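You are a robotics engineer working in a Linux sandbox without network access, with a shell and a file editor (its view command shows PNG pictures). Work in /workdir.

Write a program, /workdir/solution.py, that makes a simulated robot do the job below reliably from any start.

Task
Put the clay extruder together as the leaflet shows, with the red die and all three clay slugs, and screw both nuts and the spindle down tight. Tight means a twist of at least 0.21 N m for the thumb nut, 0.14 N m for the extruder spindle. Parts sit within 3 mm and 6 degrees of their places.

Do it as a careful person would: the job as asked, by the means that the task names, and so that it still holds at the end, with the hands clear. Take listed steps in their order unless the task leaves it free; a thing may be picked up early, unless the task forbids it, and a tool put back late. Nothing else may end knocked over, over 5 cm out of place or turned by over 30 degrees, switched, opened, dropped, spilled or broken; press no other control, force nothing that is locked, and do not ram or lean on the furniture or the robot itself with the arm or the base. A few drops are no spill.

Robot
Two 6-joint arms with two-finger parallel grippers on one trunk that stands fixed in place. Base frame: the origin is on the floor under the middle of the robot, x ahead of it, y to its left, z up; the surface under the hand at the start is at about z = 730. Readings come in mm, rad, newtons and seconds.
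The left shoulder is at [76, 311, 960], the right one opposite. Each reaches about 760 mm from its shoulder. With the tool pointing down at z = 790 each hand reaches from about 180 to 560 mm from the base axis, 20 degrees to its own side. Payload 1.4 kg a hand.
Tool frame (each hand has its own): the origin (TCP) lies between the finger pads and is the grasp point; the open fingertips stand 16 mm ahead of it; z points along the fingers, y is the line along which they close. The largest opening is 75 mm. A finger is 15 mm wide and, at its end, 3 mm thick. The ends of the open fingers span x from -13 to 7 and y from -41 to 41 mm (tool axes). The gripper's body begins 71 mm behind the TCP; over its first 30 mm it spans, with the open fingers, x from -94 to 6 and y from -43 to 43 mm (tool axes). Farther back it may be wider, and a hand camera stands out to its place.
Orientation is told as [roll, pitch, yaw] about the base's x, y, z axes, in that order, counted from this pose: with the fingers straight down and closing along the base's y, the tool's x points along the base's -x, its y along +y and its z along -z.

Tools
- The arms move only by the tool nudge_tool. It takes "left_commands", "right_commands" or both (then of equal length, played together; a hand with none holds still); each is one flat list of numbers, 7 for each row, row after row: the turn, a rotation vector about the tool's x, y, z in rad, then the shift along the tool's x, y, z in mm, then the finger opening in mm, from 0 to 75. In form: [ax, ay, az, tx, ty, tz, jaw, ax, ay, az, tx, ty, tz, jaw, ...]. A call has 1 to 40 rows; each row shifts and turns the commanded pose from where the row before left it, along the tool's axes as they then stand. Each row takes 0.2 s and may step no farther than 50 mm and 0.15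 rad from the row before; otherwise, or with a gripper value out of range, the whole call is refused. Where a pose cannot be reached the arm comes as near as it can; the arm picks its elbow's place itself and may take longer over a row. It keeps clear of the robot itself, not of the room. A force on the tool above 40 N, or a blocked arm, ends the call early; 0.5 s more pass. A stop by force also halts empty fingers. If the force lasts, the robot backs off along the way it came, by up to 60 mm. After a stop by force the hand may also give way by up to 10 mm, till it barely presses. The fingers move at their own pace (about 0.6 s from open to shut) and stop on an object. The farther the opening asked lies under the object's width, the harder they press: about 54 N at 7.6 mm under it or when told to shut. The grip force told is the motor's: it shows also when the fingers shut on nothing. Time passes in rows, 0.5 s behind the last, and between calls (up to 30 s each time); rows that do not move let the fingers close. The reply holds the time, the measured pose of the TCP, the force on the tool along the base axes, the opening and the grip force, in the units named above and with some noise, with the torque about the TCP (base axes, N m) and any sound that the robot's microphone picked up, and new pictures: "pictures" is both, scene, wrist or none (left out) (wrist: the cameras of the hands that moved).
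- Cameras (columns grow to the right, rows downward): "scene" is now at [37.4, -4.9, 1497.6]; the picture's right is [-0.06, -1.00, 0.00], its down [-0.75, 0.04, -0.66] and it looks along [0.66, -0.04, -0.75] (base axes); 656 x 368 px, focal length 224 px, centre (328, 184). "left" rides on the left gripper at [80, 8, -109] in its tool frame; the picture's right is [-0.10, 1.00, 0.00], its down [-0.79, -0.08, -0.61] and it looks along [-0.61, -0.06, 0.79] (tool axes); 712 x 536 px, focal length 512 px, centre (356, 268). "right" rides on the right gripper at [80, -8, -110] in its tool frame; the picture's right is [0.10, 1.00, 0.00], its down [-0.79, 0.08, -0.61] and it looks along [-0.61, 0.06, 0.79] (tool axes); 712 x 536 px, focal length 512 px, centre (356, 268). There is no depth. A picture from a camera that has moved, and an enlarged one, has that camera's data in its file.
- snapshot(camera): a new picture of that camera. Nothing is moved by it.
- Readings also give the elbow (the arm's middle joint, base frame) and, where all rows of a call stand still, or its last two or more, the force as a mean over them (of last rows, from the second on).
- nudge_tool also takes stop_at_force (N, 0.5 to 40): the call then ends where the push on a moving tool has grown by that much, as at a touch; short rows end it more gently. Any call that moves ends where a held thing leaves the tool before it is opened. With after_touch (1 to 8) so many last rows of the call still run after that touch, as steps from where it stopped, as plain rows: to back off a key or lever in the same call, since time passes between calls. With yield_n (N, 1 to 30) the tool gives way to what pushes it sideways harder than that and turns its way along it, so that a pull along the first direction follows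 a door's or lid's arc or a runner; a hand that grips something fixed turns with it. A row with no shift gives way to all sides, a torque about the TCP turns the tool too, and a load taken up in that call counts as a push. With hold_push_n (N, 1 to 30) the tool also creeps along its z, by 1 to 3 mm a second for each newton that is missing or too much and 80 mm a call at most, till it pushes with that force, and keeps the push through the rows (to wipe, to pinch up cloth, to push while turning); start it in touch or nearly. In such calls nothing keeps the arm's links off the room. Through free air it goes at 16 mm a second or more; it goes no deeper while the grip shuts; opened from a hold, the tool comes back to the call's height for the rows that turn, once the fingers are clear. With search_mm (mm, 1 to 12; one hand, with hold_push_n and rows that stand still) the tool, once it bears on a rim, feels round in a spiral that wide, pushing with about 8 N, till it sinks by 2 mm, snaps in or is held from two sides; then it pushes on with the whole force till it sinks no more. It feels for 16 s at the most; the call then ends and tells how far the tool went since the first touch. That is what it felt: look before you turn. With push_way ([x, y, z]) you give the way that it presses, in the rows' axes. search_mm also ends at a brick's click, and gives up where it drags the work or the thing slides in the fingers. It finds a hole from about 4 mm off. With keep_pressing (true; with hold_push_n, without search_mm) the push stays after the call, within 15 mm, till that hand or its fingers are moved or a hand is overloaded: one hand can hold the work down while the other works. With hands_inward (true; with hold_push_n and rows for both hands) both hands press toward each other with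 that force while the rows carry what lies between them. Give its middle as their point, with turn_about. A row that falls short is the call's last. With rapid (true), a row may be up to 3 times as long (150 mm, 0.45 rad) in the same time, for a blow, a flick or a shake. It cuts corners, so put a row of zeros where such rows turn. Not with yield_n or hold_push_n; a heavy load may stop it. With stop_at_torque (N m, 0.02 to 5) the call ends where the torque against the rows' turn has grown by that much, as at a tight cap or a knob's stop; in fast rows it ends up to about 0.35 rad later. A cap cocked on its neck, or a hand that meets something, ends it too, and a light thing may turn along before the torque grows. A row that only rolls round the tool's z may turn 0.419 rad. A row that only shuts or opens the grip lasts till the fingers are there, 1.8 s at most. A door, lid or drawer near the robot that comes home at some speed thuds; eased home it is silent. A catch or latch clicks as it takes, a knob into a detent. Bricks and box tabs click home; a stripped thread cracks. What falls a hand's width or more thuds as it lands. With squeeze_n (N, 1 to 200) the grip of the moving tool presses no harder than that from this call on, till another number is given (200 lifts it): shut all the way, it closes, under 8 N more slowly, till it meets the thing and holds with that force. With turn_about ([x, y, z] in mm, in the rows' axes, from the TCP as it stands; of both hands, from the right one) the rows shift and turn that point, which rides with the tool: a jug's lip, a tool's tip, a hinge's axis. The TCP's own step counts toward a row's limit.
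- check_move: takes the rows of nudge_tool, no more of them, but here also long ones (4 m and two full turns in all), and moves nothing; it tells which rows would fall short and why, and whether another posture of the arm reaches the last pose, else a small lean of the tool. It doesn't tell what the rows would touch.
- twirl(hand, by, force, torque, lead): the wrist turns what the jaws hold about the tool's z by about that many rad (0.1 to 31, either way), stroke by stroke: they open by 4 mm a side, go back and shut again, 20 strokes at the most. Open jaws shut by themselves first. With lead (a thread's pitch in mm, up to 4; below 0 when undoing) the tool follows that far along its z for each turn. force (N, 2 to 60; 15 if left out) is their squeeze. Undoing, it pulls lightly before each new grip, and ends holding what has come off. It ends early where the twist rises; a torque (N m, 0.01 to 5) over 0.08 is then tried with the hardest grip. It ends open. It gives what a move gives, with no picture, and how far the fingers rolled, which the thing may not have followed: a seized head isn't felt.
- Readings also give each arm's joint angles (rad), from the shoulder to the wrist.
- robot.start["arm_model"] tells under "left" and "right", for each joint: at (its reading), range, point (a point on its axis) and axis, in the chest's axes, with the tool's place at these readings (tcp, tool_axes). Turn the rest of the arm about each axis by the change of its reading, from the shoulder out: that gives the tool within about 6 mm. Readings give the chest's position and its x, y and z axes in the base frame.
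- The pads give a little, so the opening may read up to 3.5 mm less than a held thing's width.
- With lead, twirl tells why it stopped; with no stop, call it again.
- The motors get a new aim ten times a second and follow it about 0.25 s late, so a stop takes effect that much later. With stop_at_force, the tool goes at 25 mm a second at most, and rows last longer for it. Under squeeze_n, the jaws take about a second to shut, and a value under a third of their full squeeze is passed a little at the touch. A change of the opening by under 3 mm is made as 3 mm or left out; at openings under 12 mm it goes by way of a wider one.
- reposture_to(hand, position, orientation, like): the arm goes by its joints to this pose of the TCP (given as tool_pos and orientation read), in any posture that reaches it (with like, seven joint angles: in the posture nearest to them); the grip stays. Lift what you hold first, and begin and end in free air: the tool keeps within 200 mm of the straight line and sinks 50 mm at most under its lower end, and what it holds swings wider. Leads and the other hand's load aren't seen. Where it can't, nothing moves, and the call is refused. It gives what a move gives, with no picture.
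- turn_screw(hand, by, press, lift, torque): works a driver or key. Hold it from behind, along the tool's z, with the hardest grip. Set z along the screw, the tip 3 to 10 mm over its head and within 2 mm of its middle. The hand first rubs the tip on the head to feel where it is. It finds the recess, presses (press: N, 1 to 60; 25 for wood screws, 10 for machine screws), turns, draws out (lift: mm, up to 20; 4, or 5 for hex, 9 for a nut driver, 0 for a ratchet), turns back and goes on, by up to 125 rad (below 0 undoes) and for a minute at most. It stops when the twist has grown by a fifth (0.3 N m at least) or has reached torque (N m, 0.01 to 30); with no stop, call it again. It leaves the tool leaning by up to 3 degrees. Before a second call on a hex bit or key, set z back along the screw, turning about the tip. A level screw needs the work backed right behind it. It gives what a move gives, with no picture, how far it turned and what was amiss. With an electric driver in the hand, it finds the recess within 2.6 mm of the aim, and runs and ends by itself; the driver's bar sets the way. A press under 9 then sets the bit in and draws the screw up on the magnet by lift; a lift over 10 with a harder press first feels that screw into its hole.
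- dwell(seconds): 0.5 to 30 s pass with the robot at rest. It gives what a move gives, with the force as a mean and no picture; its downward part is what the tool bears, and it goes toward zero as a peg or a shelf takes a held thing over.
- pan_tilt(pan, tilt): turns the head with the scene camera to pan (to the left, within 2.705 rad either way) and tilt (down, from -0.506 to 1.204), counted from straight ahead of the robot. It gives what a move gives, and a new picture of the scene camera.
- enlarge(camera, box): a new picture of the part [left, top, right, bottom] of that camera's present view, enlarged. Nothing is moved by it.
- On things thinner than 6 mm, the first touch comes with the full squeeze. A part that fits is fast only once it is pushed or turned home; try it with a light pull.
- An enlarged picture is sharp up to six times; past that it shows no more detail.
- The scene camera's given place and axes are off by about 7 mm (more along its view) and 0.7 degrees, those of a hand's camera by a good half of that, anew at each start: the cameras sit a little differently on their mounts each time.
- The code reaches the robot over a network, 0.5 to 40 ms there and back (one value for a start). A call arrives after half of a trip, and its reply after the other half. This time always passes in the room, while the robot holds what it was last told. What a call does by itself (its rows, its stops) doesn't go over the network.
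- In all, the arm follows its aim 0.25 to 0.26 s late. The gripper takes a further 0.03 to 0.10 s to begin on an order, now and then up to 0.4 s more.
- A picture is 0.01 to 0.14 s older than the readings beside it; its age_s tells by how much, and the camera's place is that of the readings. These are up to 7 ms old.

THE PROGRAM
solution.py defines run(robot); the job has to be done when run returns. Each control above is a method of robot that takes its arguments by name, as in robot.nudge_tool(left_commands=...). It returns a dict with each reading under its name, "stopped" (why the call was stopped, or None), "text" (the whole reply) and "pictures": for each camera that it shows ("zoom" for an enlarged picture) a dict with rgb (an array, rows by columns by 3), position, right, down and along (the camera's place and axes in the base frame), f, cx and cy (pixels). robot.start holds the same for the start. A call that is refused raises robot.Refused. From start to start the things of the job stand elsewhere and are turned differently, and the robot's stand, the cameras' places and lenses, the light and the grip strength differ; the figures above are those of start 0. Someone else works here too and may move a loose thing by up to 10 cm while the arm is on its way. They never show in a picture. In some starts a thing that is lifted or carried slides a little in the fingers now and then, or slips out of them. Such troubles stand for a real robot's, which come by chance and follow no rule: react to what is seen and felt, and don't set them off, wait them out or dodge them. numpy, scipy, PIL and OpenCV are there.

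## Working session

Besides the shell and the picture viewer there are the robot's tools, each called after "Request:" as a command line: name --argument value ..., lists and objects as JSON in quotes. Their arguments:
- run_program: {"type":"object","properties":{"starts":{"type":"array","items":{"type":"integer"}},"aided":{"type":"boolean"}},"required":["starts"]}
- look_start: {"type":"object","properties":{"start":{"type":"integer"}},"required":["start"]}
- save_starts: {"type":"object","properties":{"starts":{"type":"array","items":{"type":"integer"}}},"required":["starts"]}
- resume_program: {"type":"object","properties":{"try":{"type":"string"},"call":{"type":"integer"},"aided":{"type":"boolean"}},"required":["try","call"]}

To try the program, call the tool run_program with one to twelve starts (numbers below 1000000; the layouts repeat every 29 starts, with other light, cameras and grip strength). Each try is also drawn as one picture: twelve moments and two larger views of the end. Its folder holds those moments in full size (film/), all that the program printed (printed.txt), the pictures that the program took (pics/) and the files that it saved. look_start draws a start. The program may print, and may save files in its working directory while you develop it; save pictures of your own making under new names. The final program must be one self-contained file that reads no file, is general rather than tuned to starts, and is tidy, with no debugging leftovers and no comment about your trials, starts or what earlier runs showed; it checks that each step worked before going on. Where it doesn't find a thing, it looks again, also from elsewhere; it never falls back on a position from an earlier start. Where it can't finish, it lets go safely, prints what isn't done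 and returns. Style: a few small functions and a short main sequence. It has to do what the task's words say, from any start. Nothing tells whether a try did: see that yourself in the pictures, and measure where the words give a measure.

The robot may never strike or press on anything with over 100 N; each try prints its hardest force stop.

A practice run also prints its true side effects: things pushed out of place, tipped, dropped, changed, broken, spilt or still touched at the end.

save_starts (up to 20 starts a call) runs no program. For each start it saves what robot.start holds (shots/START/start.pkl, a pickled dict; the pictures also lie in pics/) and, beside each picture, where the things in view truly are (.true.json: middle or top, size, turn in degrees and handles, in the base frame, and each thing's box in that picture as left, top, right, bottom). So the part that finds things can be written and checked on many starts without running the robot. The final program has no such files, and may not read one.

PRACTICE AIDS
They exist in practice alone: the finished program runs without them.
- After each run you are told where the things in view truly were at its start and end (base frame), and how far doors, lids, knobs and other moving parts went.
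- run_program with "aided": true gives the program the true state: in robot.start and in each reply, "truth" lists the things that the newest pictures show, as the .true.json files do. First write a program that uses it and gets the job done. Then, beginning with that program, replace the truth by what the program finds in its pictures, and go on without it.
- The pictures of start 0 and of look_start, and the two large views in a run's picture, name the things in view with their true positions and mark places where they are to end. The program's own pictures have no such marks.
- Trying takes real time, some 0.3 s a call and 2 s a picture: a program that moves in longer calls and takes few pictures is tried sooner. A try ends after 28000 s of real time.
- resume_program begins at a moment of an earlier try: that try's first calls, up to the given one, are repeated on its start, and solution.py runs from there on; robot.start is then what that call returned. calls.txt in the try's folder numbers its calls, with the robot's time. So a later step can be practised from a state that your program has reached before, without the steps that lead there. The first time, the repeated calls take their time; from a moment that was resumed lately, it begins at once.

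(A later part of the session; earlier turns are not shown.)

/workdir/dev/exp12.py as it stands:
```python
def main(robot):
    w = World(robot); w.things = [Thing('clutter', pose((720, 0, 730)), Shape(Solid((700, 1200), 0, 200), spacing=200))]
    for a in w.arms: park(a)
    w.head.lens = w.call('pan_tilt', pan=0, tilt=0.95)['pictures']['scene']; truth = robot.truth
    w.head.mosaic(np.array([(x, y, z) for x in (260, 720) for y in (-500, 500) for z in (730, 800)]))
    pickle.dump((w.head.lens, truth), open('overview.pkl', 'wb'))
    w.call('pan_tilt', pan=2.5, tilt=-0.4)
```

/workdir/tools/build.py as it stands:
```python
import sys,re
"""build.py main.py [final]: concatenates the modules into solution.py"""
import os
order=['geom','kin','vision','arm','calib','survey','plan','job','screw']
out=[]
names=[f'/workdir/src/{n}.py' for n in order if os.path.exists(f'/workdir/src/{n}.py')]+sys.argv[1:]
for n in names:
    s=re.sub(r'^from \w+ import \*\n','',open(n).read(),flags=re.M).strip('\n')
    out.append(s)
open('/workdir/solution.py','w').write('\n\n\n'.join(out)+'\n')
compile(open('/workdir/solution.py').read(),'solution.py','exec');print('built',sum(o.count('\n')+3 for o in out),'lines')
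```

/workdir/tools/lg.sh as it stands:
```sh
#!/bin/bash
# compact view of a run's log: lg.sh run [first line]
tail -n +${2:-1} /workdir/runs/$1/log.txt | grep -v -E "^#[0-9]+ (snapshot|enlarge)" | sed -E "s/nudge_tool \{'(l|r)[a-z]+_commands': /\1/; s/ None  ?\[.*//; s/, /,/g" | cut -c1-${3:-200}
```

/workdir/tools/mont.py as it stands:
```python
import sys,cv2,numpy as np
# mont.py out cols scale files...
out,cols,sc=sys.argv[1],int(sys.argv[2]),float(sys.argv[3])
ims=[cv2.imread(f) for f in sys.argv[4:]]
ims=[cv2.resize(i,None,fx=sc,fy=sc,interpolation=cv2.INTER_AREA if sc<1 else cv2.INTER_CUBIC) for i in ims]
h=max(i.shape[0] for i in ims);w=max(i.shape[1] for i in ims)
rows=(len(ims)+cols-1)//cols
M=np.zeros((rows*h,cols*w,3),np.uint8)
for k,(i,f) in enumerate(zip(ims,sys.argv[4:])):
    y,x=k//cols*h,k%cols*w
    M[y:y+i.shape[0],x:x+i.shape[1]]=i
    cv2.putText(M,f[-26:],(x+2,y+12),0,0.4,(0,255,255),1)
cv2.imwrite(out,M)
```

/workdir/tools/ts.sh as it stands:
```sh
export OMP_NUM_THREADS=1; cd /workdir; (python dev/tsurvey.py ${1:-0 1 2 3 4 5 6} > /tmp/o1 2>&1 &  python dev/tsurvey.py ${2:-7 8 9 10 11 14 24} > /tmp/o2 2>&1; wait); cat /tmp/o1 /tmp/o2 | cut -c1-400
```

```bash
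cd /workdir && bash tools/ts.sh && python tools/mont.py /tmp/m.png 1 1 /tmp/s0.png /tmp/s9.png
```

```text
0 20s  | rejected spindle:0.11
1 21s nut d4 tilt 49-33 | rejected leaflet:0.22
2 26s nut d9 tilt 49-19 | rejected leaflet:0.23 spindle:0.10
3 29s NO barrel | rejected leaflet:0.24
4 28s  | rejected leaflet:0.22 leaflet:0.22
5 23s  | rejected holder:0.11
6 24s  | rejected leaflet:0.22
{'board': (0.26, 0.39), 'stand': (0.32, 0.35), 'leaflet': (0.22, 0.23), 'holder': (0.42, 0.44), 'green die': (0.45, 0.64), 'yellow die': (0.64, 0.65), 'spindle': (0.34, 0.43), 'die': (0.62, 0.63), 'yoke': (0.45, 0.53), 'barrel': (0.33, 0.34), 'piston': (0.37, 0.44), 'slug': (0.44, 0.55), 'nut': (0.17, 0.46)}
7 30s barrel d2 tilt 0+180; nut d3 tilt 47-28 | rejected leaflet:0.23 leaflet:0.23 spindle:0.11 spindle:0.12 barrel:0.14 piston:0.17 piston:0.15
8 26s  | rejected leaflet:0.24 slug:0.17
9 27s slug d0 tilt 0+7; NO piston; NO leaflet | rejected 
10 24s nut d4 tilt 20-20 | rejected leaflet:0.24 leaflet:0.24
11 24s nut d4 tilt 21-20 | rejected 
14 19s nut d9 tilt 50-16; nut d6 tilt 90-90 | rejected nut:0.24
24 26s piston d1 tilt 34-6 | rejected leaflet:0.24
{'board': (0.35, 0.38), 'stand': (0.34, 0.37), 'leaflet': (0.23, 0.24), 'holder': (0.36, 0.42), 'green die': (0.63, 0.64), 'yellow die': (0.62, 0.65), 'spindle': (0.26, 0.39), 'die': (0.45, 0.63), 'yoke': (0.46, 0.53), 'barrel': (0.21, 0.35), 'piston': (0.18, 0.46), 'slug': (0.44, 0.54), 'nut': (0.25, 0.45)}
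```

View /tmp/m.png

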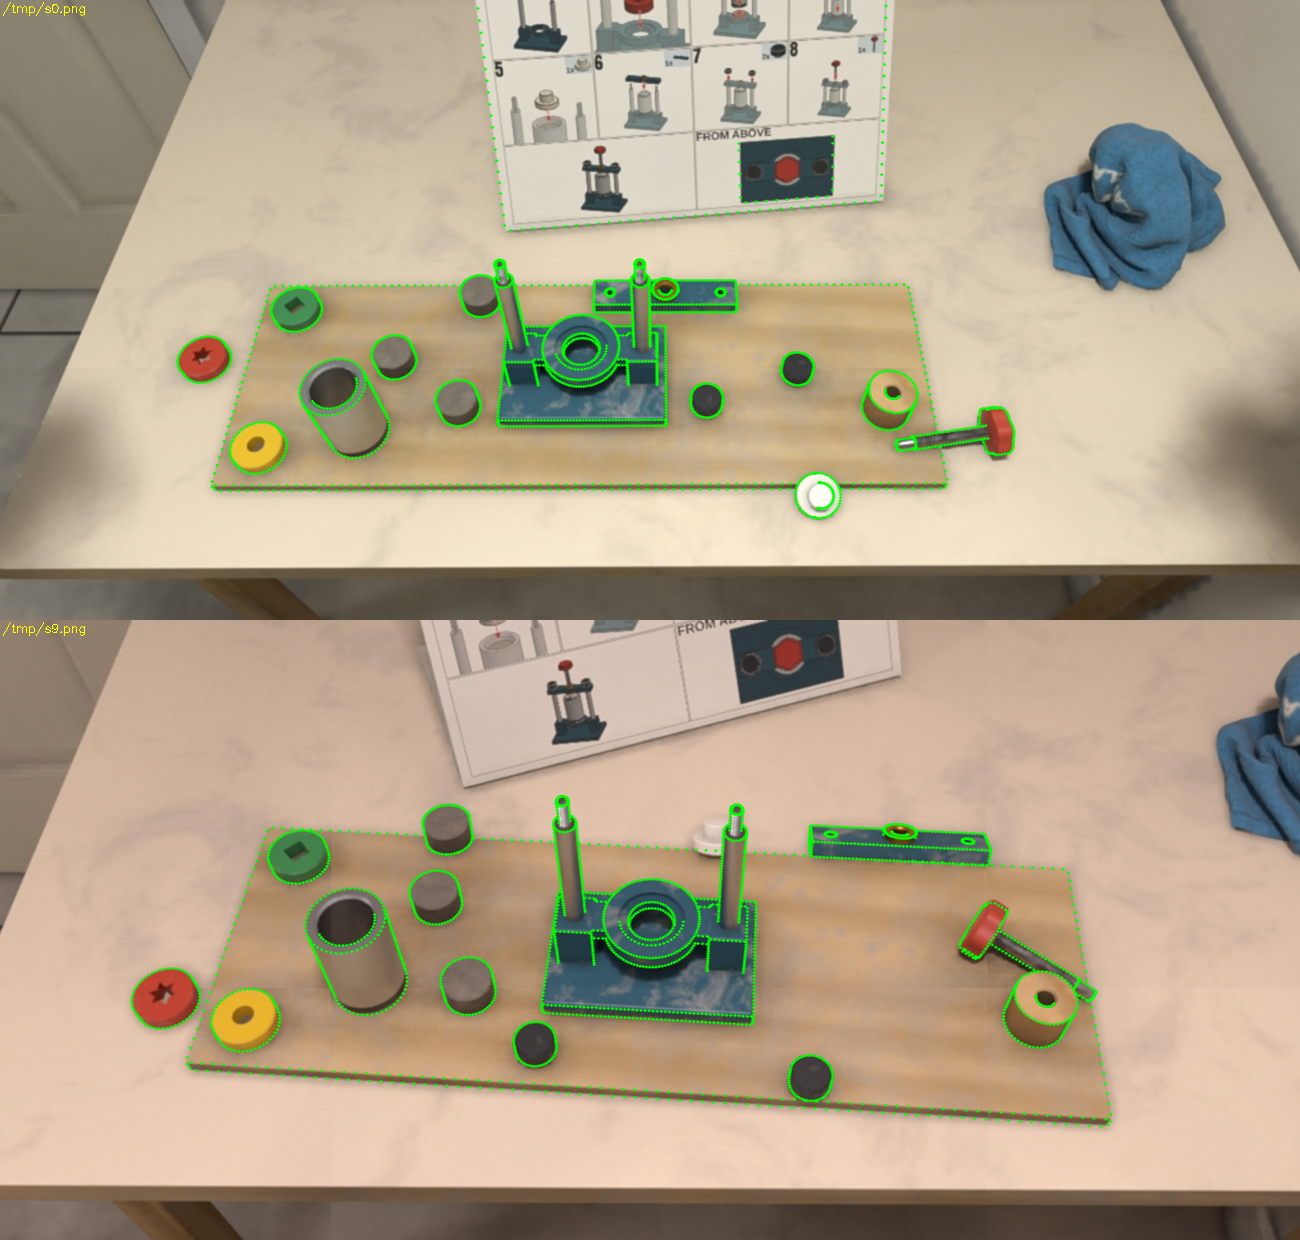

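```bash
cd /workdir && sed -i 's/for x in (260, 720)/for x in (220, 800)/' dev/exp12.py && python tools/build.py dev/common.py dev/exp12.py && cat runs/029_start3/log.txt | cut -c1-150 && ls runs/025_start22/pics | wc -l && ls runs/025_start22/pics | head -8 && grep -c . runs/025_start22/calls.txt && bash tools/lg.sh 025_start22 1 170 | head -90
```

```text
built 1495 lines
#1 nudge_tool {'left_commands': 8} t=2.3 [270.0, 450.2, 1001.1] F[-0.7, -1.2, -1.4] M[0.03, -0.04, -0.02] o=75.0 g=0.1 None  [3.9s]
#2 nudge_tool {'right_commands': 20} t=6.9 [268.5, -449.2, 999.2] F[1.3, -0.7, 0.0] M[0.02, 0.02, 0.01] o=75.0 g=0.1 None  [7.3s]
#3 pan_tilt {'pan': 0, 'tilt': 0.95} t=8.1 [268.5, -449.2, 999.2] F[0.3, -0.3, 0.4] M[0.03, 0.0, -0.01] o=75.0 g=0.2 None  [3.4s]
#4 enlarge {'camera': 'scene', 'box': [81, 115, 245, 207]} t=None None FNone MNone o=None g=None None 4.00 times; it has an f, cx and cy of its own [0
#5 enlarge {'camera': 'scene', 'box': [245, 115, 409, 207]} t=None None FNone MNone o=None g=None None 4.00 times; it has an f, cx and cy of its own [
#6 enlarge {'camera': 'scene', 'box': [409, 115, 573, 207]} t=None None FNone MNone o=None g=None None 4.00 times; it has an f, cx and cy of its own [
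#7 enlarge {'camera': 'scene', 'box': [81, 207, 245, 299]} t=None None FNone MNone o=None g=None None 4.00 times; it has an f, cx and cy of its own [0
#8 enlarge {'camera': 'scene', 'box': [245, 207, 409, 299]} t=None None FNone MNone o=None g=None None 4.00 times; it has an f, cx and cy of its own [
#9 enlarge {'camera': 'scene', 'box': [409, 207, 573, 299]} t=None None FNone MNone o=None g=None None 4.00 times; it has an f, cx and cy of its own [
PICTURE 9
#10 pan_tilt {'pan': 2.5, 'tilt': -0.4} t=11.0 [268.5, -449.2, 999.1] F[-0.2, -0.1, 0.6] M[-0.01, 0.0, -0.01] o=75.0 g=0.0 None  [4.6s]
116
428_zoom.json
428_zoom.png
433_zoom.json
433_zoom.png
442_zoom.json
442_zoom.png
444_zoom.json
444_zoom.png
684
#378 r1} t=529.1 [465.6,-92.6,933.6] F[0.1,0.9,0.6] M[-0.01,-0.01,0.0] o=41.9 g=0.0
#379 r4} t=530.4 [440.0,-94.9,963.4] F[0.9,0.9,-0.2] M[0.0,-0.01,-0.02] o=41.9 g=0.1
STEP nut right 1.257009606565145 1.0008525188986983 1.0299329194335352 55.0 30.0 pitch 29.999999999999996 [ 551.3  -105.44  764.67] z[  4.48  28.3  -49.62] yaw -99.0
#380 r1} t=531.6 [440.0,-94.8,963.3] F[1.0,0.6,0.4] M[-0.02,0.01,-0.02] o=41.9 g=0.1
#381 r31} t=539.0 [541.4,-139.3,809.8] F[3.2,0.8,-0.8] M[0.01,-0.01,-0.01] o=41.9 g=0.0
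  refit nut 0.88 [ 0.88  0.13  3.37  0.51 -0.16 -0.  ]
#383 r4} t=540.6 [547.5,-113.5,777.0] F[-1.3,-0.7,1.3] M[-0.02,0.01,-0.02] o=41.9 g=0.0
  miss [-0.48 -0.83 -1.92]
#384 r3} t=541.7 [547.8,-108.4,767.8] F[-0.3,-0.9,0.4] M[-0.01,0.01,-0.02] o=41.9 g=0.1
  miss [-0.   -0.86 -1.33]
#385 r1} t=542.4 [548.1,-109.2,765.7] F[-2.6,0.1,0.5] M[0.0,0.01,0.04] o=41.9 g=0.0
#386 r1} t=543.1 [547.7,-109.2,765.7] F[0.4,0.3,0.4] M[0.03,0.0,-0.03] o=41.9 g=0.0
#387 r1} t=543.8 [548.6,-109.8,766.9] F[-1.2,-0.3,0.3] M[0.02,-0.02,-0.02] o=41.9 g=0.0
#388 r1} t=544.5 [548.2,-109.9,766.9] F[1.2,0.2,0.2] M[-0.01,0.0,0.0] o=41.9 g=0.0
  miss [-0.43  0.64 -0.42]
#389 r1,'squeeze_n': 30} t=545.8 [546.5,-109.5,766.5] F[-0.3,0.1,-0.6] M[-0.01,0.03,0.0] o=28.8 g=27.6
  moved [-1.7   0.39 -0.44] 28.8
#390 r6} t=547.5 [546.6,-109.4,793.9] F[0.9,0.3,-1.8] M[0.01,0.01,-0.05] o=28.8 g=27.2
  load 0.79 [ 0.69 -0.08  0.48  0.03 -0.03 -0.02]
  truth ([551.0,-101.0,779.0],1.0,0) [ 551.58 -100.73  780.99] 0.57764488662885
CHECKPOINT nut_taken 391
#392 r32} t=555.5 [453.9,4.7,988.7] F[-1.4,-0.7,-1.2] M[0.02,0.0,0.01] o=28.8 g=27.5
  load 0.87 [-1.48  0.03  1.78 -0.01  0.58  0.01]
#394 r4} t=557.0 [463.9,13.4,960.2] F[-0.2,0.3,1.0] M[-0.01,0.03,0.0] o=28.8 g=27.1
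  watch 239 0.5886788954167197 61.55296569624208 [-138.26  150.77  -62.28]
#395 l19} t=562.5 [415.5,69.7,924.9] F[0.9,-0.7,-0.7] M[-0.04,0.0,0.03] o=75.0 g=0.0
  anchor right 0.79 [ 1.26 -0.38  0.49  0.52  0.41  0.01]
  anchor left 0.77 [-0.18  0.58 -1.94 -0.13 -0.11 -0.27]
  load 0.74 [ 0.23  0.24 -0.51  0.03  0.4  -0.03]
  truth ([469.0,21.0,944.0],-40.0,1) [467.92  21.38 944.15] 1.102383810055995
#398 r2} t=564.3 [466.4,12.4,956.7] F[0.4,0.7,0.5] M[0.02,0.03,0.01] o=28.8 g=27.1
  lower 10.125 [ 0.11 -0.39  8.52 -0.28 -0.03  0.15] [0.4 0.7 0.5]
#399 r1} t=565.0 [466.8,12.3,956.4] F[2.7,1.7,1.4] M[-0.02,0.04,-0.02] o=28.8 g=27.7
  lower 8.25 [ 0.5  -0.52  8.24  0.27 -0.15  0.16] [2.7 1.7 1.4]
#400 r1} t=565.7 [466.7,13.8,956.7] F[-1.5,-1.5,-1.1] M[0.02,-0.01,0.01] o=28.8 g=27.8
  lower 6.375 [ 0.39  1.    8.52  0.27 -0.15  0.28] [-1.5 -1.5 -1.1]
#401 r2} t=566.6 [465.5,12.3,950.4] F[0.3,0.9,0.2] M[0.0,0.0,0.02] o=28.8 g=28.0
  lower 4.5 [-0.76 -0.59  2.18  0.02  0.24 -0.13] [0.3 0.9 0.2]
#402 r1} t=567.3 [467.2,13.5,954.0] F[-1.0,-1.2,-0.5] M[0.02,0.04,-0.01] o=28.8 g=27.8
  lower [ 0.9   0.65  5.84  0.26 -0.22 -0.04] [-1.  -1.2 -0.5]
#403 r1} t=568.0 [466.6,13.1,953.3] F[-0.7,-0.1,-0.1] M[0.02,-0.03,0.05] o=28.8 g=27.5
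  lower [ 0.31  0.26  5.13 -0.03 -0.14 -0.04] [-0.7 -0.1 -0.1]
#404 r7} t=569.9 [465.3,13.5,947.7] F[-1.2,-0.3,7.3] M[-0.01,0.04,0.01] o=28.8 g=27.3
  lower [-0.96  0.59 -0.48  0.26 -0.22  0.07] [-1.2 -0.3  7.3]
  anchor right 0.84 [ 1.31 -0.33 -0.35  0.4   0.33 -0.02]
  anchor left 0.76 [-0.08  0.59 -2.14 -0.14 -0.07 -0.34]
  load 0.75 [ 0.04  0.07  0.64  0.28  0.52 -0.17]
  truth ([471.0,21.0,933.0],-39.0,0) [469.28  21.66 932.85] 0.21649805439161365
#407 r1} t=571.4 [465.2,13.4,948.2] F[1.4,1.0,4.4] M[0.03,0.05,-0.01] o=28.8 g=27.6
#408 r1} t=572.3 [464.8,13.2,947.4] F[0.8,0.9,0.3] M[-0.03,0.02,0.0] o=33.8 g=0.1
  opened [-0.39 -0.21 -0.81]
#409 r6} t=574.0 [453.9,3.2,972.1] F[1.8,1.3,-1.2] M[0.0,-0.01,-0.02] o=33.8 g=0.0
  truth ([471.0,21.0,933.0],-39.0,0) [470.  21. 933.]
CHECKPOINT nut_on 410
ARC left 50.0 56 (np.int64(6),np.float64(55.0))
#411 r24} t=579.7 [271.1,-445.9,1005.6] F[1.2,-0.6,0.5] M[-0.02,-0.01,-0.01] o=33.8 g=0.0
#412 l1} t=582.2 [415.3,69.8,925.0] F[0.7,0.2,0.3] M[-0.04,0.0,-0.02] o=42.4 g=0.1
#413 l16} t=585.9 [459.6,70.5,976.4] F[-1.7,0.1,-0.6] M[0.01,-0.02,0.03] o=42.4 g=0.0
  anchor left 0.86 [-0.3  -1.22 -0.36 -0.21 -0.6  -0.63]
  part 0.79 [ 0.11  0.03 -0.25 -0.49  0.18  0.  ] [470.  21. 933.] ([471.0,21.0,933.0],-39.0,0) ([471.0,-35.0,834.0],-90.0,0)
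#415 l10} t=588.9 [469.3,28.6,939.2] F[-0.8,-0.3,-0.3] M[0.0,0.03,0.0] o=42.4 g=0.0
#416 l5} t=590.4 [471.7,27.8,941.3] F[-3.3,1.7,-1.5] M[0.02,0.03,0.03] o=42.4 g=0.1
  anchor left 0.8 [ 1.14  1.47  0.29 -0.21 -0.06 -0.48]
  part 0.84 [-0.33  0.19 -0.   -0.05  0.22  0.  ] [470.    21.   932.87] ([471.0,21.0,933.0],-39.0,0) ([471.0,-35.0,834.0],-90.0,0)
#418 l4} t=592.1 [470.1,26.8,938.7] F[0.6,-0.3,0.3] M[0.05,-0.03,0.0] o=42.4 g=0.0
  anchor left 0.83 [-0.7  -0.26  0.53 -0.18 -0.56 -0.53]
  part 0.83 [-0.21 -0.14 -0.01 -0.08  0.33  0.  ] [470.    21.   932.87] ([471.0,21.0,933.0],-39.0,0) ([471.0,-35.0,834.0],-90.0,0)
#420 l4} t=593.8 [467.8,26.2,936.9] F[0.1,0.0,0.7] M[0.0,0.04,-0.05] o=42.4 g=0.1
  anchor left 0.78 [-0.37 -1.49 -0.3  -0.27 -0.45 -0.36]
  part 0.89 [-0.02 -0.13 -0.   -0.16 -0.07  0.  ] [470.    21.   932.87] ([471.0,21.0,933.0],-39.0,0) ([471.0,-35.0,834.0],-90.0,0)
  errors [-0.4  -1.39 -0.4  -0.71 -0.2   0.46  1.3   1.55  0.21]
#422 l1} t=594.9 [469.1,27.3,940.8] F[-0.3,0.4,-1.3] M[0.0,-0.02,-0.04] o=42.4 g=0.1
#423 l1,'squeeze_n': 22} t=596.2 [469.0,27.1,941.1] F[0.6,0.0,0.3] M[0.01,0.02,-0.05] o=29.1 g=22.3
#424 l8,'stop_at_torque': 0.2} t=598.3 [474.5,29.8,943.8] F[-3.0,-0.5,0.2] M[0.11,0.03,0.03] o=29.0 g=22.0
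#425 l1} t=599.2 [474.4,30.1,943.3] F[-0.7,0.6,-0.4] M[0.0,0.01,0.0] o=42.0 g=0.0
  STROKE 0 True 55.99999999999999
#426 l8} t=601.3 [469.2,26.8,940.3] F[1.6,-0.5,-0.5] M[-0.02,0.02,-0.05] o=42.0 g=0.0
  anchor left 0.79 [-0.57 -0.8   0.51 -0.2  -0.15 -0.31]
  part 0.88 [ 0.   -0.07 -0.1  -0.14 -0.16  0.  ] [470.    21.   932.67] ([471.0,21.0,933.0],-95.0,0) ([471.0,-35.0,834.0],-90.0,0)
  errors [-0.45 -1.06  0.02 -0.77  0.14  0.88  1.24  1.88  0.63]
#428 l1} t=602.4 [469.6,27.8,940.7] F[1.5,-1.5,-0.4] M[0.04,0.02,-0.03] o=42.0 g=0.0
#429 l1,'squeeze_n': 22} t=603.7 [468.9,27.8,939.6] F[1.1,-0.7,0.7] M[-0.13,0.08,-0.01] o=29.1 g=21.9
#430 l8,'stop_at_torque': 0.2} t=605.8 [474.8,30.3,942.8] F[-3.5,-0.6,-0.2] M[0.07,-0.09,0.02] o=29.1 g=21.9
#431 l1} t=606.7 [474.9,30.5,941.9] F[0.9,-0.1,-0.8] M[0.0,-0.01,0.02] o=42.2 g=0.0
  STROKE 1 True 55.99999999999999
#432 l8} t=608.8 [468.6,27.4,938.4] F[-0.5,0.3,-0.2] M[-0.02,0.01,-0.06] o=42.2 g=0.0
  anchor left 0.78 [-0.62 -1.11 -0.3  -0.18 -0.16 -0.39]
  part 0.88 [-0.15 -0.15 -0.05 -0.22 -0.23  0.  ] [470.    21.   932.43] ([471.0,21.0,933.0],-152.0,0) ([471.0,-35.0,834.0],-90.0,0)
  errors [-0.49 -1.05 -0.18 -0.81  0.14  0.69  1.2   1.89  0.44]
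#434 l1} t=609.9 [469.5,27.3,939.8] F[-0.6,-0.6,-0.7] M[0.0,-0.02,0.01] o=42.2 g=0.0
```

Request:
run_program --starts '[9,12,13,15,16,17,18,19]' --aided true

```text
start 9: the program ran to its end; ended at 8 s after 10 calls; force stops 0; side effects: none; picture: runs/030_start9/film.png
truly, at the start (base frame, mm): extruder stand middle [517.0, 11.0, 834.0], turned -94.0 degrees; extruder die middle [485.0, 378.0, 737.0], turned 27.0 degrees; extruder barrel middle [495.0, 224.0, 784.0], turned -94.0 degrees; clay slug middle [486.0, 148.0, 753.0], turned -25.0 degrees; clay slug middle [568.0, 182.0, 753.0], turned -160.0 degrees; clay slug middle [637.0, 180.0, 753.0], turned 42.0 degrees; extruder piston middle [635.0, -40.0, 749.0], turned -63.0 degrees; extruder yoke middle [631.0, -190.0, 745.0], turned 87.0 degrees; thumb nut middle [438.0, 94.0, 751.0], turned -93.0 degrees; thumb nut middle [412.0, -101.0, 751.0], turned -16.0 degrees; extruder spindle middle [509.0, -275.0, 757.0], turned -55.0 degrees; extruder die middle [459.0, 309.0, 749.0], turned -94.0 degrees
truly, at the end (base frame, mm): extruder stand middle [517.0, 11.0, 834.0], turned -94.0 degrees; extruder die middle [485.0, 378.0, 737.0], turned 27.0 degrees; extruder barrel middle [495.0, 224.0, 784.0], turned -94.0 degrees; clay slug middle [486.0, 148.0, 753.0], turned -25.0 degrees; extruder yoke middle [631.0, -190.0, 745.0], turned 87.0 degrees; extruder spindle middle [509.0, -275.0, 757.0], turned -55.0 degrees

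start 12: the program ran to its end; ended at 11 s after 10 calls; force stops 0; side effects: none; picture: runs/030_start12/film.png
truly, at the start (base frame, mm): extruder stand middle [520.0, -35.0, 834.0], turned -90.0 degrees; extruder die middle [526.0, 339.0, 737.0], turned -83.0 degrees; extruder barrel middle [434.0, 184.0, 784.0], turned -20.0 degrees; clay slug middle [592.0, 100.0, 753.0], turned 122.0 degrees; clay slug middle [675.0, 155.0, 741.0], turned -51.0 degrees; clay slug middle [570.0, 170.0, 753.0], turned -90.0 degrees; extruder piston middle [419.0, 92.0, 753.0], turned 119.0 degrees; extruder yoke middle [531.0, -174.0, 752.0], turned 8.0 degrees; thumb nut middle [418.0, -13.0, 751.0], turned -1.0 degrees; thumb nut middle [615.0, -99.0, 751.0], turned -59.0 degrees; extruder spindle middle [587.0, -385.0, 751.0], turned -45.0 degrees; extruder die middle [444.0, 258.0, 749.0], turned -90.0 degrees; extruder board middle [520.0, -35.0, 753.0], turned -90.0 degrees; extruder die middle [596.0, 258.0, 749.0], turned -90.0 degrees
truly, at the end (base frame, mm): extruder stand middle [520.0, -35.0, 834.0], turned -90.0 degrees; extruder die middle [526.0, 339.0, 737.0], turned -83.0 degrees; extruder barrel middle [434.0, 184.0, 784.0], turned -20.0 degrees; clay slug middle [592.0, 100.0, 753.0], turned 122.0 degrees; clay slug middle [675.0, 155.0, 741.0], turned -51.0 degrees; clay slug middle [570.0, 170.0, 753.0], turned -90.0 degrees; extruder piston middle [419.0, 92.0, 753.0], turned 119.0 degrees; extruder yoke middle [531.0, -174.0, 752.0], turned 8.0 degrees; thumb nut middle [418.0, -13.0, 751.0], turned -1.0 degrees; extruder spindle middle [587.0, -385.0, 751.0], turned -45.0 degrees; extruder die middle [444.0, 258.0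, 749.0], turned -90.0 degrees

start 13: the program ran to its end; ended at 9 s after 10 calls; force stops 0; side effects: none; picture: runs/030_start13/film.png
truly, at the start (base frame, mm): extruder stand middle [565.0, -21.0, 834.0], turned -12.0 degrees; extruder die middle [564.0, 379.0, 737.0], turned 174.0 degrees; extruder barrel middle [485.0, 226.0, 784.0], turned -90.0 degrees; clay slug middle [467.0, 133.0, 753.0], turned 70.0 degrees; clay slug middle [669.0, 99.0, 741.0], turned 48.0 degrees; clay slug middle [624.0, 177.0, 753.0], turned 134.0 degrees; extruder piston middle [396.0, -130.0, 748.0], turned 22.0 degrees; extruder yoke middle [618.0, -217.0, 752.0], turned 76.0 degrees; thumb nut middle [420.0, 51.0, 751.0], turned -100.0 degrees; thumb nut middle [517.0, -194.0, 751.0], turned -13.0 degrees; extruder spindle middle [472.0, -374.0, 745.0], turned -173.0 degrees; extruder die middle [444.0, 308.0, 749.0], turned -90.0 degrees; extruder board middle [520.0, 15.0, 753.0], turned -90.0 degrees; extruder die middle [596.0, 308.0, 749.0], turned -90.0 degrees
truly, at the end (base frame, mm): extruder die middle [564.0, 379.0, 737.0], turned 174.0 degrees; extruder barrel middle [485.0, 226.0, 784.0], turned -90.0 degrees; clay slug middle [467.0, 133.0, 753.0], turned 70.0 degrees; extruder yoke middle [618.0, -217.0, 752.0], turned 76.0 degrees; extruder spindle middle [472.0, -374.0, 745.0], turned -173.0 degrees; extruder die middle [444.0, 308.0, 749.0], turned -90.0 degrees; extruder die middle [596.0, 308.0, 749.0], turned -90.0 degrees

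start 15: the program ran to its end; ended at 11 s after 10 calls; force stops 0; side effects: none; picture: runs/030_start15/film.png
truly, at the start (base frame, mm): extruder stand middle [420.0, 115.0, 834.0], turned -90.0 degrees; extruder die middle [420.0, 408.0, 749.0], turned -90.0 degrees; extruder barrel middle [410.0, 486.0, 772.0], turned -81.0 degrees; clay slug middle [359.0, 309.0, 753.0], turned 9.0 degrees; clay slug middle [551.0, 297.0, 741.0], turned -98.0 degrees; clay slug middle [467.0, 273.0, 753.0], turned 174.0 degrees; extruder piston middle [313.0, -41.0, 753.0], turned 126.0 degrees; extruder yoke middle [505.0, -116.0, 752.0], turned 171.0 degrees; thumb nut middle [516.0, 160.0, 751.0], turned -12.0 degrees; thumb nut middle [297.0, 101.0, 742.0], turned -179.0 degrees; extruder spindle middle [340.0, -288.0, 745.0], turned 172.0 degrees; extruder board middle [420.0, 115.0, 753.0], turned -90.0 degrees; extruder die middle [344.0, 408.0, 749.0], turned -90.0 degrees; extruder die middle [496.0, 408.0, 749.0], turned -90.0 degrees
truly, at the end (base frame, mm): extruder stand middle [420.0, 115.0, 834.0], turned -90.0 degrees; extruder die middle [420.0, 408.0, 749.0], turned -90.0 degrees; extruder barrel middle [410.0, 486.0, 772.0], turned -81.0 degrees; clay slug middle [359.0, 309.0, 753.0], turned 9.0 degrees; clay slug middle [551.0, 297.0, 741.0], turned -98.0 degrees; clay slug middle [467.0, 273.0, 753.0], turned 174.0 degrees; extruder yoke middle [505.0, -116.0, 752.0], turned 171.0 degrees; thumb nut middle [516.0, 160.0, 751.0], turned -12.0 degrees; thumb nut middle [297.0, 101.0, 742.0], turned -179.0 degrees; extruder spindle middle [340.0, -288.0, 745.0], turned 172.0 degrees; extruder die middle [344.0, 408.0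, 749.0], turned -90.0 degrees; extruder die middle [496.0, 408.0, 749.0], turned -90.0 degrees; blue t-shirt middle [628.0, -476.0, 762.0], its own corners (two of the hem, then the upper outer ends) [[549.0, -480.0, 731.0], [621.0, -472.0, 731.0], [677.0, -574.0, 731.0], [573.0, -399.0, 731.0]], the middle of its top edge [712.0, -498.0, 735.0], 20% lying open

start 16: the program ran to its end; ended at 9 s after 10 calls; force stops 0; side effects: none; picture: runs/030_start16/film.png
truly, at the start (base frame, mm): extruder stand middle [470.0, -85.0, 834.0], turned -90.0 degrees; extruder die middle [426.0, 274.0, 737.0], turned 18.0 degrees; extruder barrel middle [507.0, 299.0, 772.0], turned 69.0 degrees; clay slug middle [427.0, 85.0, 753.0], turned 8.0 degrees; clay slug middle [485.0, 45.0, 753.0], turned -90.0 degrees; clay slug middle [617.0, 87.0, 741.0], turned -125.0 degrees; extruder piston middle [350.0, -131.0, 749.0], turned 101.0 degrees; extruder yoke middle [596.0, -234.0, 750.0], turned -152.0 degrees; thumb nut middle [392.0, -279.0, 751.0], turned 106.0 degrees; thumb nut middle [465.0, -230.0, 751.0], turned 113.0 degrees; extruder spindle middle [473.0, -374.0, 757.0], turned 108.0 degrees; extruder board middle [470.0, -85.0, 753.0], turned -90.0 degrees; extruder die middle [394.0, 208.0, 749.0], turned -90.0 degrees; extruder die middle [546.0, 208.0, 749.0], turned -90.0 degrees
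truly, at the end (base frame, mm): extruder die middle [426.0, 274.0, 737.0], turned 18.0 degrees; extruder barrel middle [507.0, 299.0, 772.0], turned 69.0 degrees; clay slug middle [617.0, 87.0, 741.0], turned -125.0 degrees; extruder yoke middle [596.0, -234.0, 750.0], turned -152.0 degrees; thumb nut middle [392.0, -279.0, 751.0], turned 106.0 degrees; thumb nut middle [465.0, -230.0, 751.0], turned 113.0 degrees; extruder spindle middle [473.0, -374.0, 757.0], turned 108.0 degrees; extruder die middle [394.0, 208.0, 749.0], turned -90.0 degrees; extruder die middle [546.0, 208.0, 749.0], turned -90.0 degrees

start 17: the program ran to its end; ended at 9 s after 10 calls; force stops 0; side effects: none; picture: runs/030_start17/film.png
truly, at the start (base frame, mm): extruder stand middle [520.0, 56.0, 834.0], turned -21.0 degrees; extruder die middle [482.0, 435.0, 737.0], turned -124.0 degrees; extruder barrel middle [419.0, 274.0, 784.0], turned -65.0 degrees; clay slug middle [406.0, 195.0, 753.0], turned -90.0 degrees; clay slug middle [497.0, 191.0, 753.0], turned 164.0 degrees; clay slug middle [563.0, 185.0, 753.0], turned -15.0 degrees; extruder piston middle [410.0, -177.0, 753.0], turned -37.0 degrees; extruder yoke middle [571.0, -71.0, 752.0], turned -166.0 degrees; thumb nut middle [368.0, 136.0, 751.0], turned 97.0 degrees; thumb nut middle [460.0, -102.0, 751.0], turned -52.0 degrees; extruder spindle middle [436.0, -332.0, 745.0], turned -40.0 degrees; extruder die middle [395.0, 356.0, 749.0], turned -90.0 degrees; extruder board middle [471.0, 63.0, 753.0], turned -90.0 degrees; extruder die middle [547.0, 356.0, 749.0], turned -90.0 degrees
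truly, at the end (base frame, mm): extruder stand middle [520.0, 56.0, 834.0], turned -21.0 degrees; extruder die middle [482.0, 435.0, 737.0], turned -124.0 degrees; extruder barrel middle [419.0, 274.0, 784.0], turned -65.0 degrees; clay slug middle [406.0, 195.0, 753.0], turned -90.0 degrees; clay slug middle [497.0, 191.0, 753.0], turned 164.0 degrees; thumb nut middle [368.0, 136.0, 751.0], turned 97.0 degrees; extruder spindle middle [436.0, -332.0, 745.0], turned -40.0 degrees; extruder die middle [395.0, 356.0, 749.0], turned -90.0 degrees; extruder die middle [547.0, 356.0, 749.0], turned -90.0 degrees

start 18: the program ran to its end; ended at 10 s after 10 calls; force stops 0; side effects: none; picture: runs/030_start18/film.png
truly, at the start (base frame, mm): extruder stand middle [465.0, -10.0, 834.0], turned 90.0 degrees; extruder die middle [379.0, 228.0, 749.0], turned 159.0 degrees; extruder barrel middle [434.0, 387.0, 772.0], turned 16.0 degrees; clay slug middle [604.0, 131.0, 741.0], turned 82.0 degrees; clay slug middle [516.0, 130.0, 753.0], turned -85.0 degrees; clay slug middle [590.0, 209.0, 749.0], turned -61.0 degrees; extruder piston middle [571.0, 61.0, 753.0], turned 77.0 degrees; extruder yoke middle [416.0, -172.0, 752.0], turned -59.0 degrees; thumb nut middle [352.0, -35.0, 742.0], turned 98.0 degrees; thumb nut middle [552.0, -36.0, 751.0], turned 44.0 degrees; extruder spindle middle [374.0, -321.0, 749.0], turned 125.0 degrees; extruder die middle [394.0, 299.0, 749.0], turned -89.0 degrees; extruder board middle [473.0, 7.0, 753.0], turned -89.0 degrees; extruder die middle [546.0, 300.0, 749.0], turned -89.0 degrees
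truly, at the end (base frame, mm): extruder die middle [379.0, 228.0, 749.0], turned 159.0 degrees; extruder barrel middle [434.0, 387.0, 772.0], turned 16.0 degrees; clay slug middle [516.0, 130.0, 753.0], turned -85.0 degrees; extruder piston middle [571.0, 61.0, 753.0], turned 77.0 degrees; extruder spindle middle [374.0, -321.0, 749.0], turned 125.0 degrees; extruder die middle [394.0, 299.0, 749.0], turned -89.0 degrees; extruder die middle [546.0, 300.0, 749.0], turned -89.0 degrees

start 19: the program ran to its end; ended at 9 s after 10 calls; force stops 0; side effects: none; picture: runs/030_start19/film.png
truly, at the start (base frame, mm): extruder stand middle [420.0, -35.0, 834.0], turned -90.0 degrees; extruder die middle [420.0, 258.0, 749.0], turned -90.0 degrees; extruder barrel middle [445.0, 340.0, 772.0], turned -64.0 degrees; clay slug middle [479.0, 185.0, 753.0], turned 150.0 degrees; clay slug middle [580.0, 113.0, 741.0], turned 5.0 degrees; clay slug middle [539.0, 52.0, 749.0], turned 36.0 degrees; extruder piston middle [301.0, -32.0, 750.0], turned -157.0 degrees; extruder yoke middle [524.0, -281.0, 752.0], turned -31.0 degrees; thumb nut middle [542.0, -146.0, 742.0], turned 95.0 degrees; thumb nut middle [325.0, -261.0, 751.0], turned -150.0 degrees; extruder spindle middle [353.0, -404.0, 750.0], turned 119.0 degrees; extruder board middle [420.0, -35.0, 753.0], turned -90.0 degrees; extruder die middle [344.0, 258.0, 749.0], turned -90.0 degrees; extruder die middle [496.0, 258.0, 749.0], turned -90.0 degrees
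truly, at the end (base frame, mm): extruder die middle [420.0, 258.0, 749.0], turned -90.0 degrees; extruder barrel middle [445.0, 340.0, 772.0], turned -64.0 degrees; clay slug middle [479.0, 185.0, 753.0], turned 150.0 degrees; clay slug middle [580.0, 113.0, 741.0], turned 5.0 degrees; clay slug middle [539.0, 52.0, 749.0], turned 36.0 degrees; extruder yoke middle [524.0, -281.0, 752.0], turned -31.0 degrees; thumb nut middle [325.0, -261.0, 751.0], turned -150.0 degrees; extruder spindle middle [353.0, -404.0, 750.0], turned 119.0 degrees; extruder die middle [344.0, 258.0, 749.0], turned -90.0 degrees
```

Request:
run_program --starts '[20,21,22,23,25,26,27,28]' --aided true

```text
start 20: the program ran to its end; ended at 9 s after 10 calls; force stops 0; side effects: none; picture: runs/031_start20/film.png
truly, at the start (base frame, mm): extruder stand middle [438.0, -15.0, 834.0], turned -7.0 degrees; extruder die middle [448.0, 342.0, 737.0], turned -13.0 degrees; extruder barrel middle [385.0, 176.0, 784.0], turned -90.0 degrees; clay slug middle [355.0, 97.0, 753.0], turned -90.0 degrees; clay slug middle [554.0, 125.0, 741.0], turned -68.0 degrees; clay slug middle [466.0, 100.0, 753.0], turned -94.0 degrees; extruder piston middle [297.0, -233.0, 748.0], turned 121.0 degrees; extruder yoke middle [450.0, -182.0, 752.0], turned -127.0 degrees; thumb nut middle [347.0, -152.0, 751.0], turned -79.0 degrees; thumb nut middle [542.0, -182.0, 742.0], turned 68.0 degrees; extruder spindle middle [432.0, -365.0, 751.0], turned -127.0 degrees; extruder die middle [344.0, 258.0, 749.0], turned -90.0 degrees; extruder board middle [420.0, -35.0, 753.0], turned -90.0 degrees; extruder die middle [496.0, 258.0, 749.0], turned -90.0 degrees; leaflet middle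 [703.0, -150.0, 863.0], turned -97.0 degrees
truly, at the end (base frame, mm): extruder die middle [448.0, 342.0, 737.0], turned -13.0 degrees; extruder barrel middle [385.0, 176.0, 784.0], turned -90.0 degrees; clay slug middle [554.0, 125.0, 741.0], turned -68.0 degrees; clay slug middle [466.0, 100.0, 753.0], turned -94.0 degrees; extruder yoke middle [450.0, -182.0, 752.0], turned -127.0 degrees; extruder spindle middle [432.0, -365.0, 751.0], turned -127.0 degrees; extruder die middle [344.0, 258.0, 749.0], turned -90.0 degrees

start 21: the program ran to its end; ended at 10 s after 10 calls; force stops 0; side effects: none; picture: runs/031_start21/film.png
truly, at the start (base frame, mm): extruder stand middle [470.0, 65.0, 834.0], turned -90.0 degrees; extruder die middle [488.0, 427.0, 737.0], turned 129.0 degrees; extruder barrel middle [435.0, 276.0, 784.0], turned -90.0 degrees; clay slug middle [590.0, 204.0, 749.0], turned -13.0 degrees; clay slug middle [522.0, 212.0, 753.0], turned 3.0 degrees; clay slug middle [424.0, 183.0, 753.0], turned 3.0 degrees; extruder piston middle [436.0, -131.0, 753.0], turned -155.0 degrees; extruder yoke middle [568.0, -152.0, 752.0], turned -164.0 degrees; thumb nut middle [433.0, -61.0, 751.0], turned 76.0 degrees; thumb nut middle [568.0, 140.0, 751.0], turned -21.0 degrees; extruder spindle middle [441.0, -291.0, 750.0], turned 42.0 degrees; extruder die middle [394.0, 358.0, 749.0], turned -90.0 degrees; extruder board middle [470.0, 65.0, 753.0], turned -90.0 degrees; extruder die middle [546.0, 358.0, 749.0], turned -90.0 degrees
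truly, at the end (base frame, mm): extruder stand middle [470.0, 65.0, 834.0], turned -90.0 degrees; extruder die middle [488.0, 427.0, 737.0], turned 129.0 degrees; extruder barrel middle [435.0, 276.0, 784.0], turned -90.0 degrees; clay slug middle [522.0, 212.0, 753.0], turned 3.0 degrees; clay slug middle [424.0, 183.0, 753.0], turned 3.0 degrees; thumb nut middle [568.0, 140.0, 751.0], turned -21.0 degrees; extruder spindle middle [441.0, -291.0, 750.0], turned 42.0 degrees; extruder die middle [394.0, 358.0, 749.0], turned -90.0 degrees; extruder die middle [546.0, 358.0, 749.0], turned -90.0 degrees

start 22: the program ran to its end; ended at 8 s after 10 calls; force stops 0; side effects: none; picture: runs/031_start22/film.png
truly, at the start (base frame, mm): extruder stand middle [470.0, -35.0, 834.0], turned -90.0 degrees; extruder die middle [514.0, 345.0, 737.0], turned 115.0 degrees; extruder barrel middle [412.0, 181.0, 784.0], turned -1.0 degrees; clay slug middle [561.0, 67.0, 753.0], turned -175.0 degrees; clay slug middle [474.0, 78.0, 753.0], turned -179.0 degrees; clay slug middle [556.0, 180.0, 753.0], turned -168.0 degrees; extruder piston middle [471.0, -280.0, 753.0], turned 167.0 degrees; extruder yoke middle [544.0, -261.0, 752.0], turned -108.0 degrees; thumb nut middle [364.0, -80.0, 751.0], turned -88.0 degrees; thumb nut middle [552.0, -101.0, 751.0], turned 1.0 degrees; extruder spindle middle [343.0, -333.0, 745.0], turned 148.0 degrees; extruder die middle [394.0, 258.0, 749.0], turned -90.0 degrees; extruder board middle [470.0, -35.0, 753.0], turned -90.0 degrees; extruder die middle [546.0, 258.0, 749.0], turned -90.0 degrees
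truly, at the end (base frame, mm): extruder die middle [514.0, 345.0, 737.0], turned 115.0 degrees; extruder barrel middle [412.0, 181.0, 784.0], turned -1.0 degrees; clay slug middle [561.0, 67.0, 753.0], turned -175.0 degrees; extruder piston middle [471.0, -280.0, 753.0], turned 167.0 degrees; extruder yoke middle [544.0, -261.0, 752.0], turned -108.0 degrees; extruder spindle middle [343.0, -333.0, 745.0], turned 148.0 degrees; extruder die middle [394.0, 258.0, 749.0], turned -90.0 degrees

start 23: the program ran to its end; ended at 8 s after 10 calls; force stops 0; side effects: none; picture: runs/031_start23/film.png
truly, at the start (base frame, mm): extruder stand middle [494.0, 23.0, 834.0], turned 96.0 degrees; extruder die middle [456.0, 344.0, 749.0], turned 0.0 degrees; extruder barrel middle [502.0, 233.0, 784.0], turned -66.0 degrees; clay slug middle [490.0, 154.0, 753.0], turned -101.0 degrees; clay slug middle [608.0, 156.0, 741.0], turned 18.0 degrees; clay slug middle [395.0, 165.0, 753.0], turned 91.0 degrees; extruder piston middle [442.0, -163.0, 753.0], turned -133.0 degrees; extruder yoke middle [374.0, -3.0, 752.0], turned 80.0 degrees; thumb nut middle [512.0, -214.0, 751.0], turned 108.0 degrees; thumb nut middle [508.0, -131.0, 751.0], turned 70.0 degrees; extruder spindle middle [360.0, -302.0, 751.0], turned -112.0 degrees; extruder die middle [394.0, 308.0, 749.0], turned -90.0 degrees; extruder die middle [546.0, 308.0, 749.0], turned -90.0 degrees
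truly, at the end (base frame, mm): extruder stand middle [494.0, 23.0, 834.0], turned 96.0 degrees; extruder die middle [456.0, 344.0, 749.0], turned 0.0 degrees; extruder barrel middle [502.0, 233.0, 784.0], turned -66.0 degrees; clay slug middle [490.0, 154.0, 753.0], turned -101.0 degrees; clay slug middle [395.0, 165.0, 753.0], turned 91.0 degrees; extruder spindle middle [360.0, -302.0, 751.0], turned -112.0 degrees; extruder die middle [394.0, 308.0, 749.0], turned -90.0 degrees; extruder die middle [546.0, 308.0, 749.0], turned -90.0 degrees

start 25: the program ran to its end; ended at 11 s after 10 calls; force stops 0; side effects: none; picture: runs/031_start25/film.png
truly, at the start (base frame, mm): extruder stand middle [538.0, 2.0, 834.0], turned -26.0 degrees; extruder die middle [468.0, 356.0, 745.0], turned -51.0 degrees; extruder barrel middle [373.0, 222.0, 784.0], turned 13.0 degrees; clay slug middle [607.0, 178.0, 741.0], turned 138.0 degrees; clay slug middle [504.0, 158.0, 753.0], turned 30.0 degrees; clay slug middle [520.0, 220.0, 753.0], turned -90.0 degrees; extruder piston middle [405.0, -51.0, 753.0], turned 82.0 degrees; extruder yoke middle [579.0, -207.0, 752.0], turned -28.0 degrees; thumb nut middle [371.0, -184.0, 751.0], turned 79.0 degrees; thumb nut middle [348.0, -67.0, 742.0], turned -93.0 degrees; extruder spindle middle [571.0, -377.0, 745.0], turned 139.0 degrees; extruder die middle [394.0, 308.0, 749.0], turned -90.0 degrees; extruder board middle [470.0, 15.0, 753.0], turned -90.0 degrees
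truly, at the end (base frame, mm): extruder stand middle [538.0, 2.0, 834.0], turned -26.0 degrees; extruder die middle [468.0, 356.0, 745.0], turned -51.0 degrees; extruder barrel middle [373.0, 222.0, 784.0], turned 13.0 degrees; clay slug middle [607.0, 178.0, 741.0], turned 138.0 degrees; clay slug middle [504.0, 158.0, 753.0], turned 30.0 degrees; clay slug middle [520.0, 220.0, 753.0], turned -90.0 degrees; extruder piston middle [405.0, -51.0, 753.0], turned 82.0 degrees; extruder yoke middle [579.0, -207.0, 752.0], turned -28.0 degrees; thumb nut middle [348.0, -67.0, 742.0], turned -93.0 degrees; extruder spindle middle [571.0, -377.0, 745.0], turned 139.0 degrees; extruder die middle [394.0, 308.0, 749.0], turned -90.0 degrees

start 26: the program ran to its end; ended at 8 s after 10 calls; force stops 0; side effects: none; picture: runs/031_start26/film.png
truly, at the start (base frame, mm): extruder stand middle [470.0, 65.0, 834.0], turned -90.0 degrees; extruder die middle [470.0, 358.0, 749.0], turned -90.0 degrees; extruder barrel middle [435.0, 276.0, 784.0], turned -90.0 degrees; clay slug middle [616.0, 232.0, 741.0], turned -83.0 degrees; clay slug middle [588.0, 160.0, 749.0], turned -139.0 degrees; clay slug middle [489.0, 191.0, 753.0], turned -115.0 degrees; extruder piston middle [348.0, -44.0, 749.0], turned 56.0 degrees; extruder yoke middle [590.0, -83.0, 750.0], turned 59.0 degrees; thumb nut middle [497.0, -177.0, 751.0], turned -32.0 degrees; thumb nut middle [349.0, 16.0, 744.0], turned 29.0 degrees; extruder spindle middle [526.0, -250.0, 757.0], turned 8.0 degrees; extruder die middle [394.0, 358.0, 749.0], turned -90.0 degrees; extruder die middle [546.0, 358.0, 749.0], turned -90.0 degrees
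truly, at the end (base frame, mm): extruder die middle [470.0, 358.0, 749.0], turned -90.0 degrees; extruder barrel middle [435.0, 276.0, 784.0], turned -90.0 degrees; clay slug middle [489.0, 191.0, 753.0], turned -115.0 degrees; extruder spindle middle [526.0, -250.0, 757.0], turned 8.0 degrees; extruder die middle [394.0, 358.0, 749.0], turned -90.0 degrees; extruder die middle [546.0, 358.0, 749.0], turned -90.0 degrees

start 27: the program ran to its end; ended at 9 s after 10 calls; force stops 0; side effects: none; picture: runs/031_start27/film.png
truly, at the start (base frame, mm): extruder stand middle [538.0, -100.0, 833.0], turned 178.0 degrees; extruder die middle [504.0, 348.0, 737.0], turned 97.0 degrees; extruder barrel middle [469.0, 278.0, 784.0], turned -2.0 degrees; clay slug middle [402.0, 84.0, 753.0], turned 145.0 degrees; clay slug middle [485.0, 95.0, 753.0], turned -90.0 degrees; clay slug middle [579.0, 100.0, 753.0], turned 146.0 degrees; extruder piston middle [384.0, -211.0, 753.0], turned -31.0 degrees; extruder yoke middle [561.0, -267.0, 752.0], turned -113.0 degrees; thumb nut middle [482.0, -193.0, 751.0], turned -23.0 degrees; thumb nut middle [385.0, -122.0, 751.0], turned -170.0 degrees; extruder spindle middle [417.0, -291.0, 757.0], turned 20.0 degrees; extruder die middle [394.0, 258.0, 749.0], turned -90.0 degrees; extruder board middle [470.0, -35.0, 753.0], turned -90.0 degrees; extruder die middle [546.0, 258.0, 749.0], turned -90.0 degrees
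truly, at the end (base frame, mm): extruder die middle [504.0, 348.0, 737.0], turned 97.0 degrees; extruder barrel middle [469.0, 278.0, 784.0], turned -2.0 degrees; clay slug middle [485.0, 95.0, 753.0], turned -90.0 degrees; clay slug middle [579.0, 100.0, 753.0], turned 146.0 degrees; extruder yoke middle [561.0, -267.0, 752.0], turned -113.0 degrees; extruder spindle middle [417.0, -291.0, 757.0], turned 20.0 degrees; extruder die middle [394.0, 258.0, 749.0], turned -90.0 degrees

start 28: the program ran to its end; ended at 9 s after 10 calls; force stops 0; side effects: none; picture: runs/031_start28/film.png
truly, at the start (base frame, mm): extruder stand middle [470.0, -35.0, 834.0], turned -90.0 degrees; extruder die middle [470.0, 258.0, 749.0], turned -90.0 degrees; extruder barrel middle [487.0, 341.0, 772.0], turned 170.0 degrees; clay slug middle [379.0, 126.0, 753.0], turned -106.0 degrees; clay slug middle [573.0, 93.0, 753.0], turned -80.0 degrees; clay slug middle [547.0, 156.0, 753.0], turned 139.0 degrees; extruder piston middle [348.0, 29.0, 749.0], turned 122.0 degrees; extruder yoke middle [543.0, -271.0, 752.0], turned 130.0 degrees; thumb nut middle [367.0, -55.0, 751.0], turned 45.0 degrees; thumb nut middle [371.0, -277.0, 751.0], turned 136.0 degrees; extruder spindle middle [467.0, -466.0, 745.0], turned 65.0 degrees; extruder board middle [470.0, -35.0, 753.0], turned -90.0 degrees; extruder die middle [394.0, 258.0, 749.0], turned -90.0 degrees; extruder die middle [546.0, 258.0, 749.0], turned -90.0 degrees
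truly, at the end (base frame, mm): extruder stand middle [470.0, -35.0, 834.0], turned -90.0 degrees; extruder barrel middle [487.0, 341.0, 772.0], turned 170.0 degrees; clay slug middle [379.0, 126.0, 753.0], turned -106.0 degrees; extruder yoke middle [543.0, -271.0, 752.0], turned 130.0 degrees; thumb nut middle [371.0, -277.0, 751.0], turned 136.0 degrees; extruder spindle middle [467.0, -466.0, 745.0], turned 65.0 degrees; extruder die middle [394.0, 258.0, 749.0], turned -90.0 degrees; extruder die middle [546.0, 258.0, 749.0], turned -90.0 degrees
```

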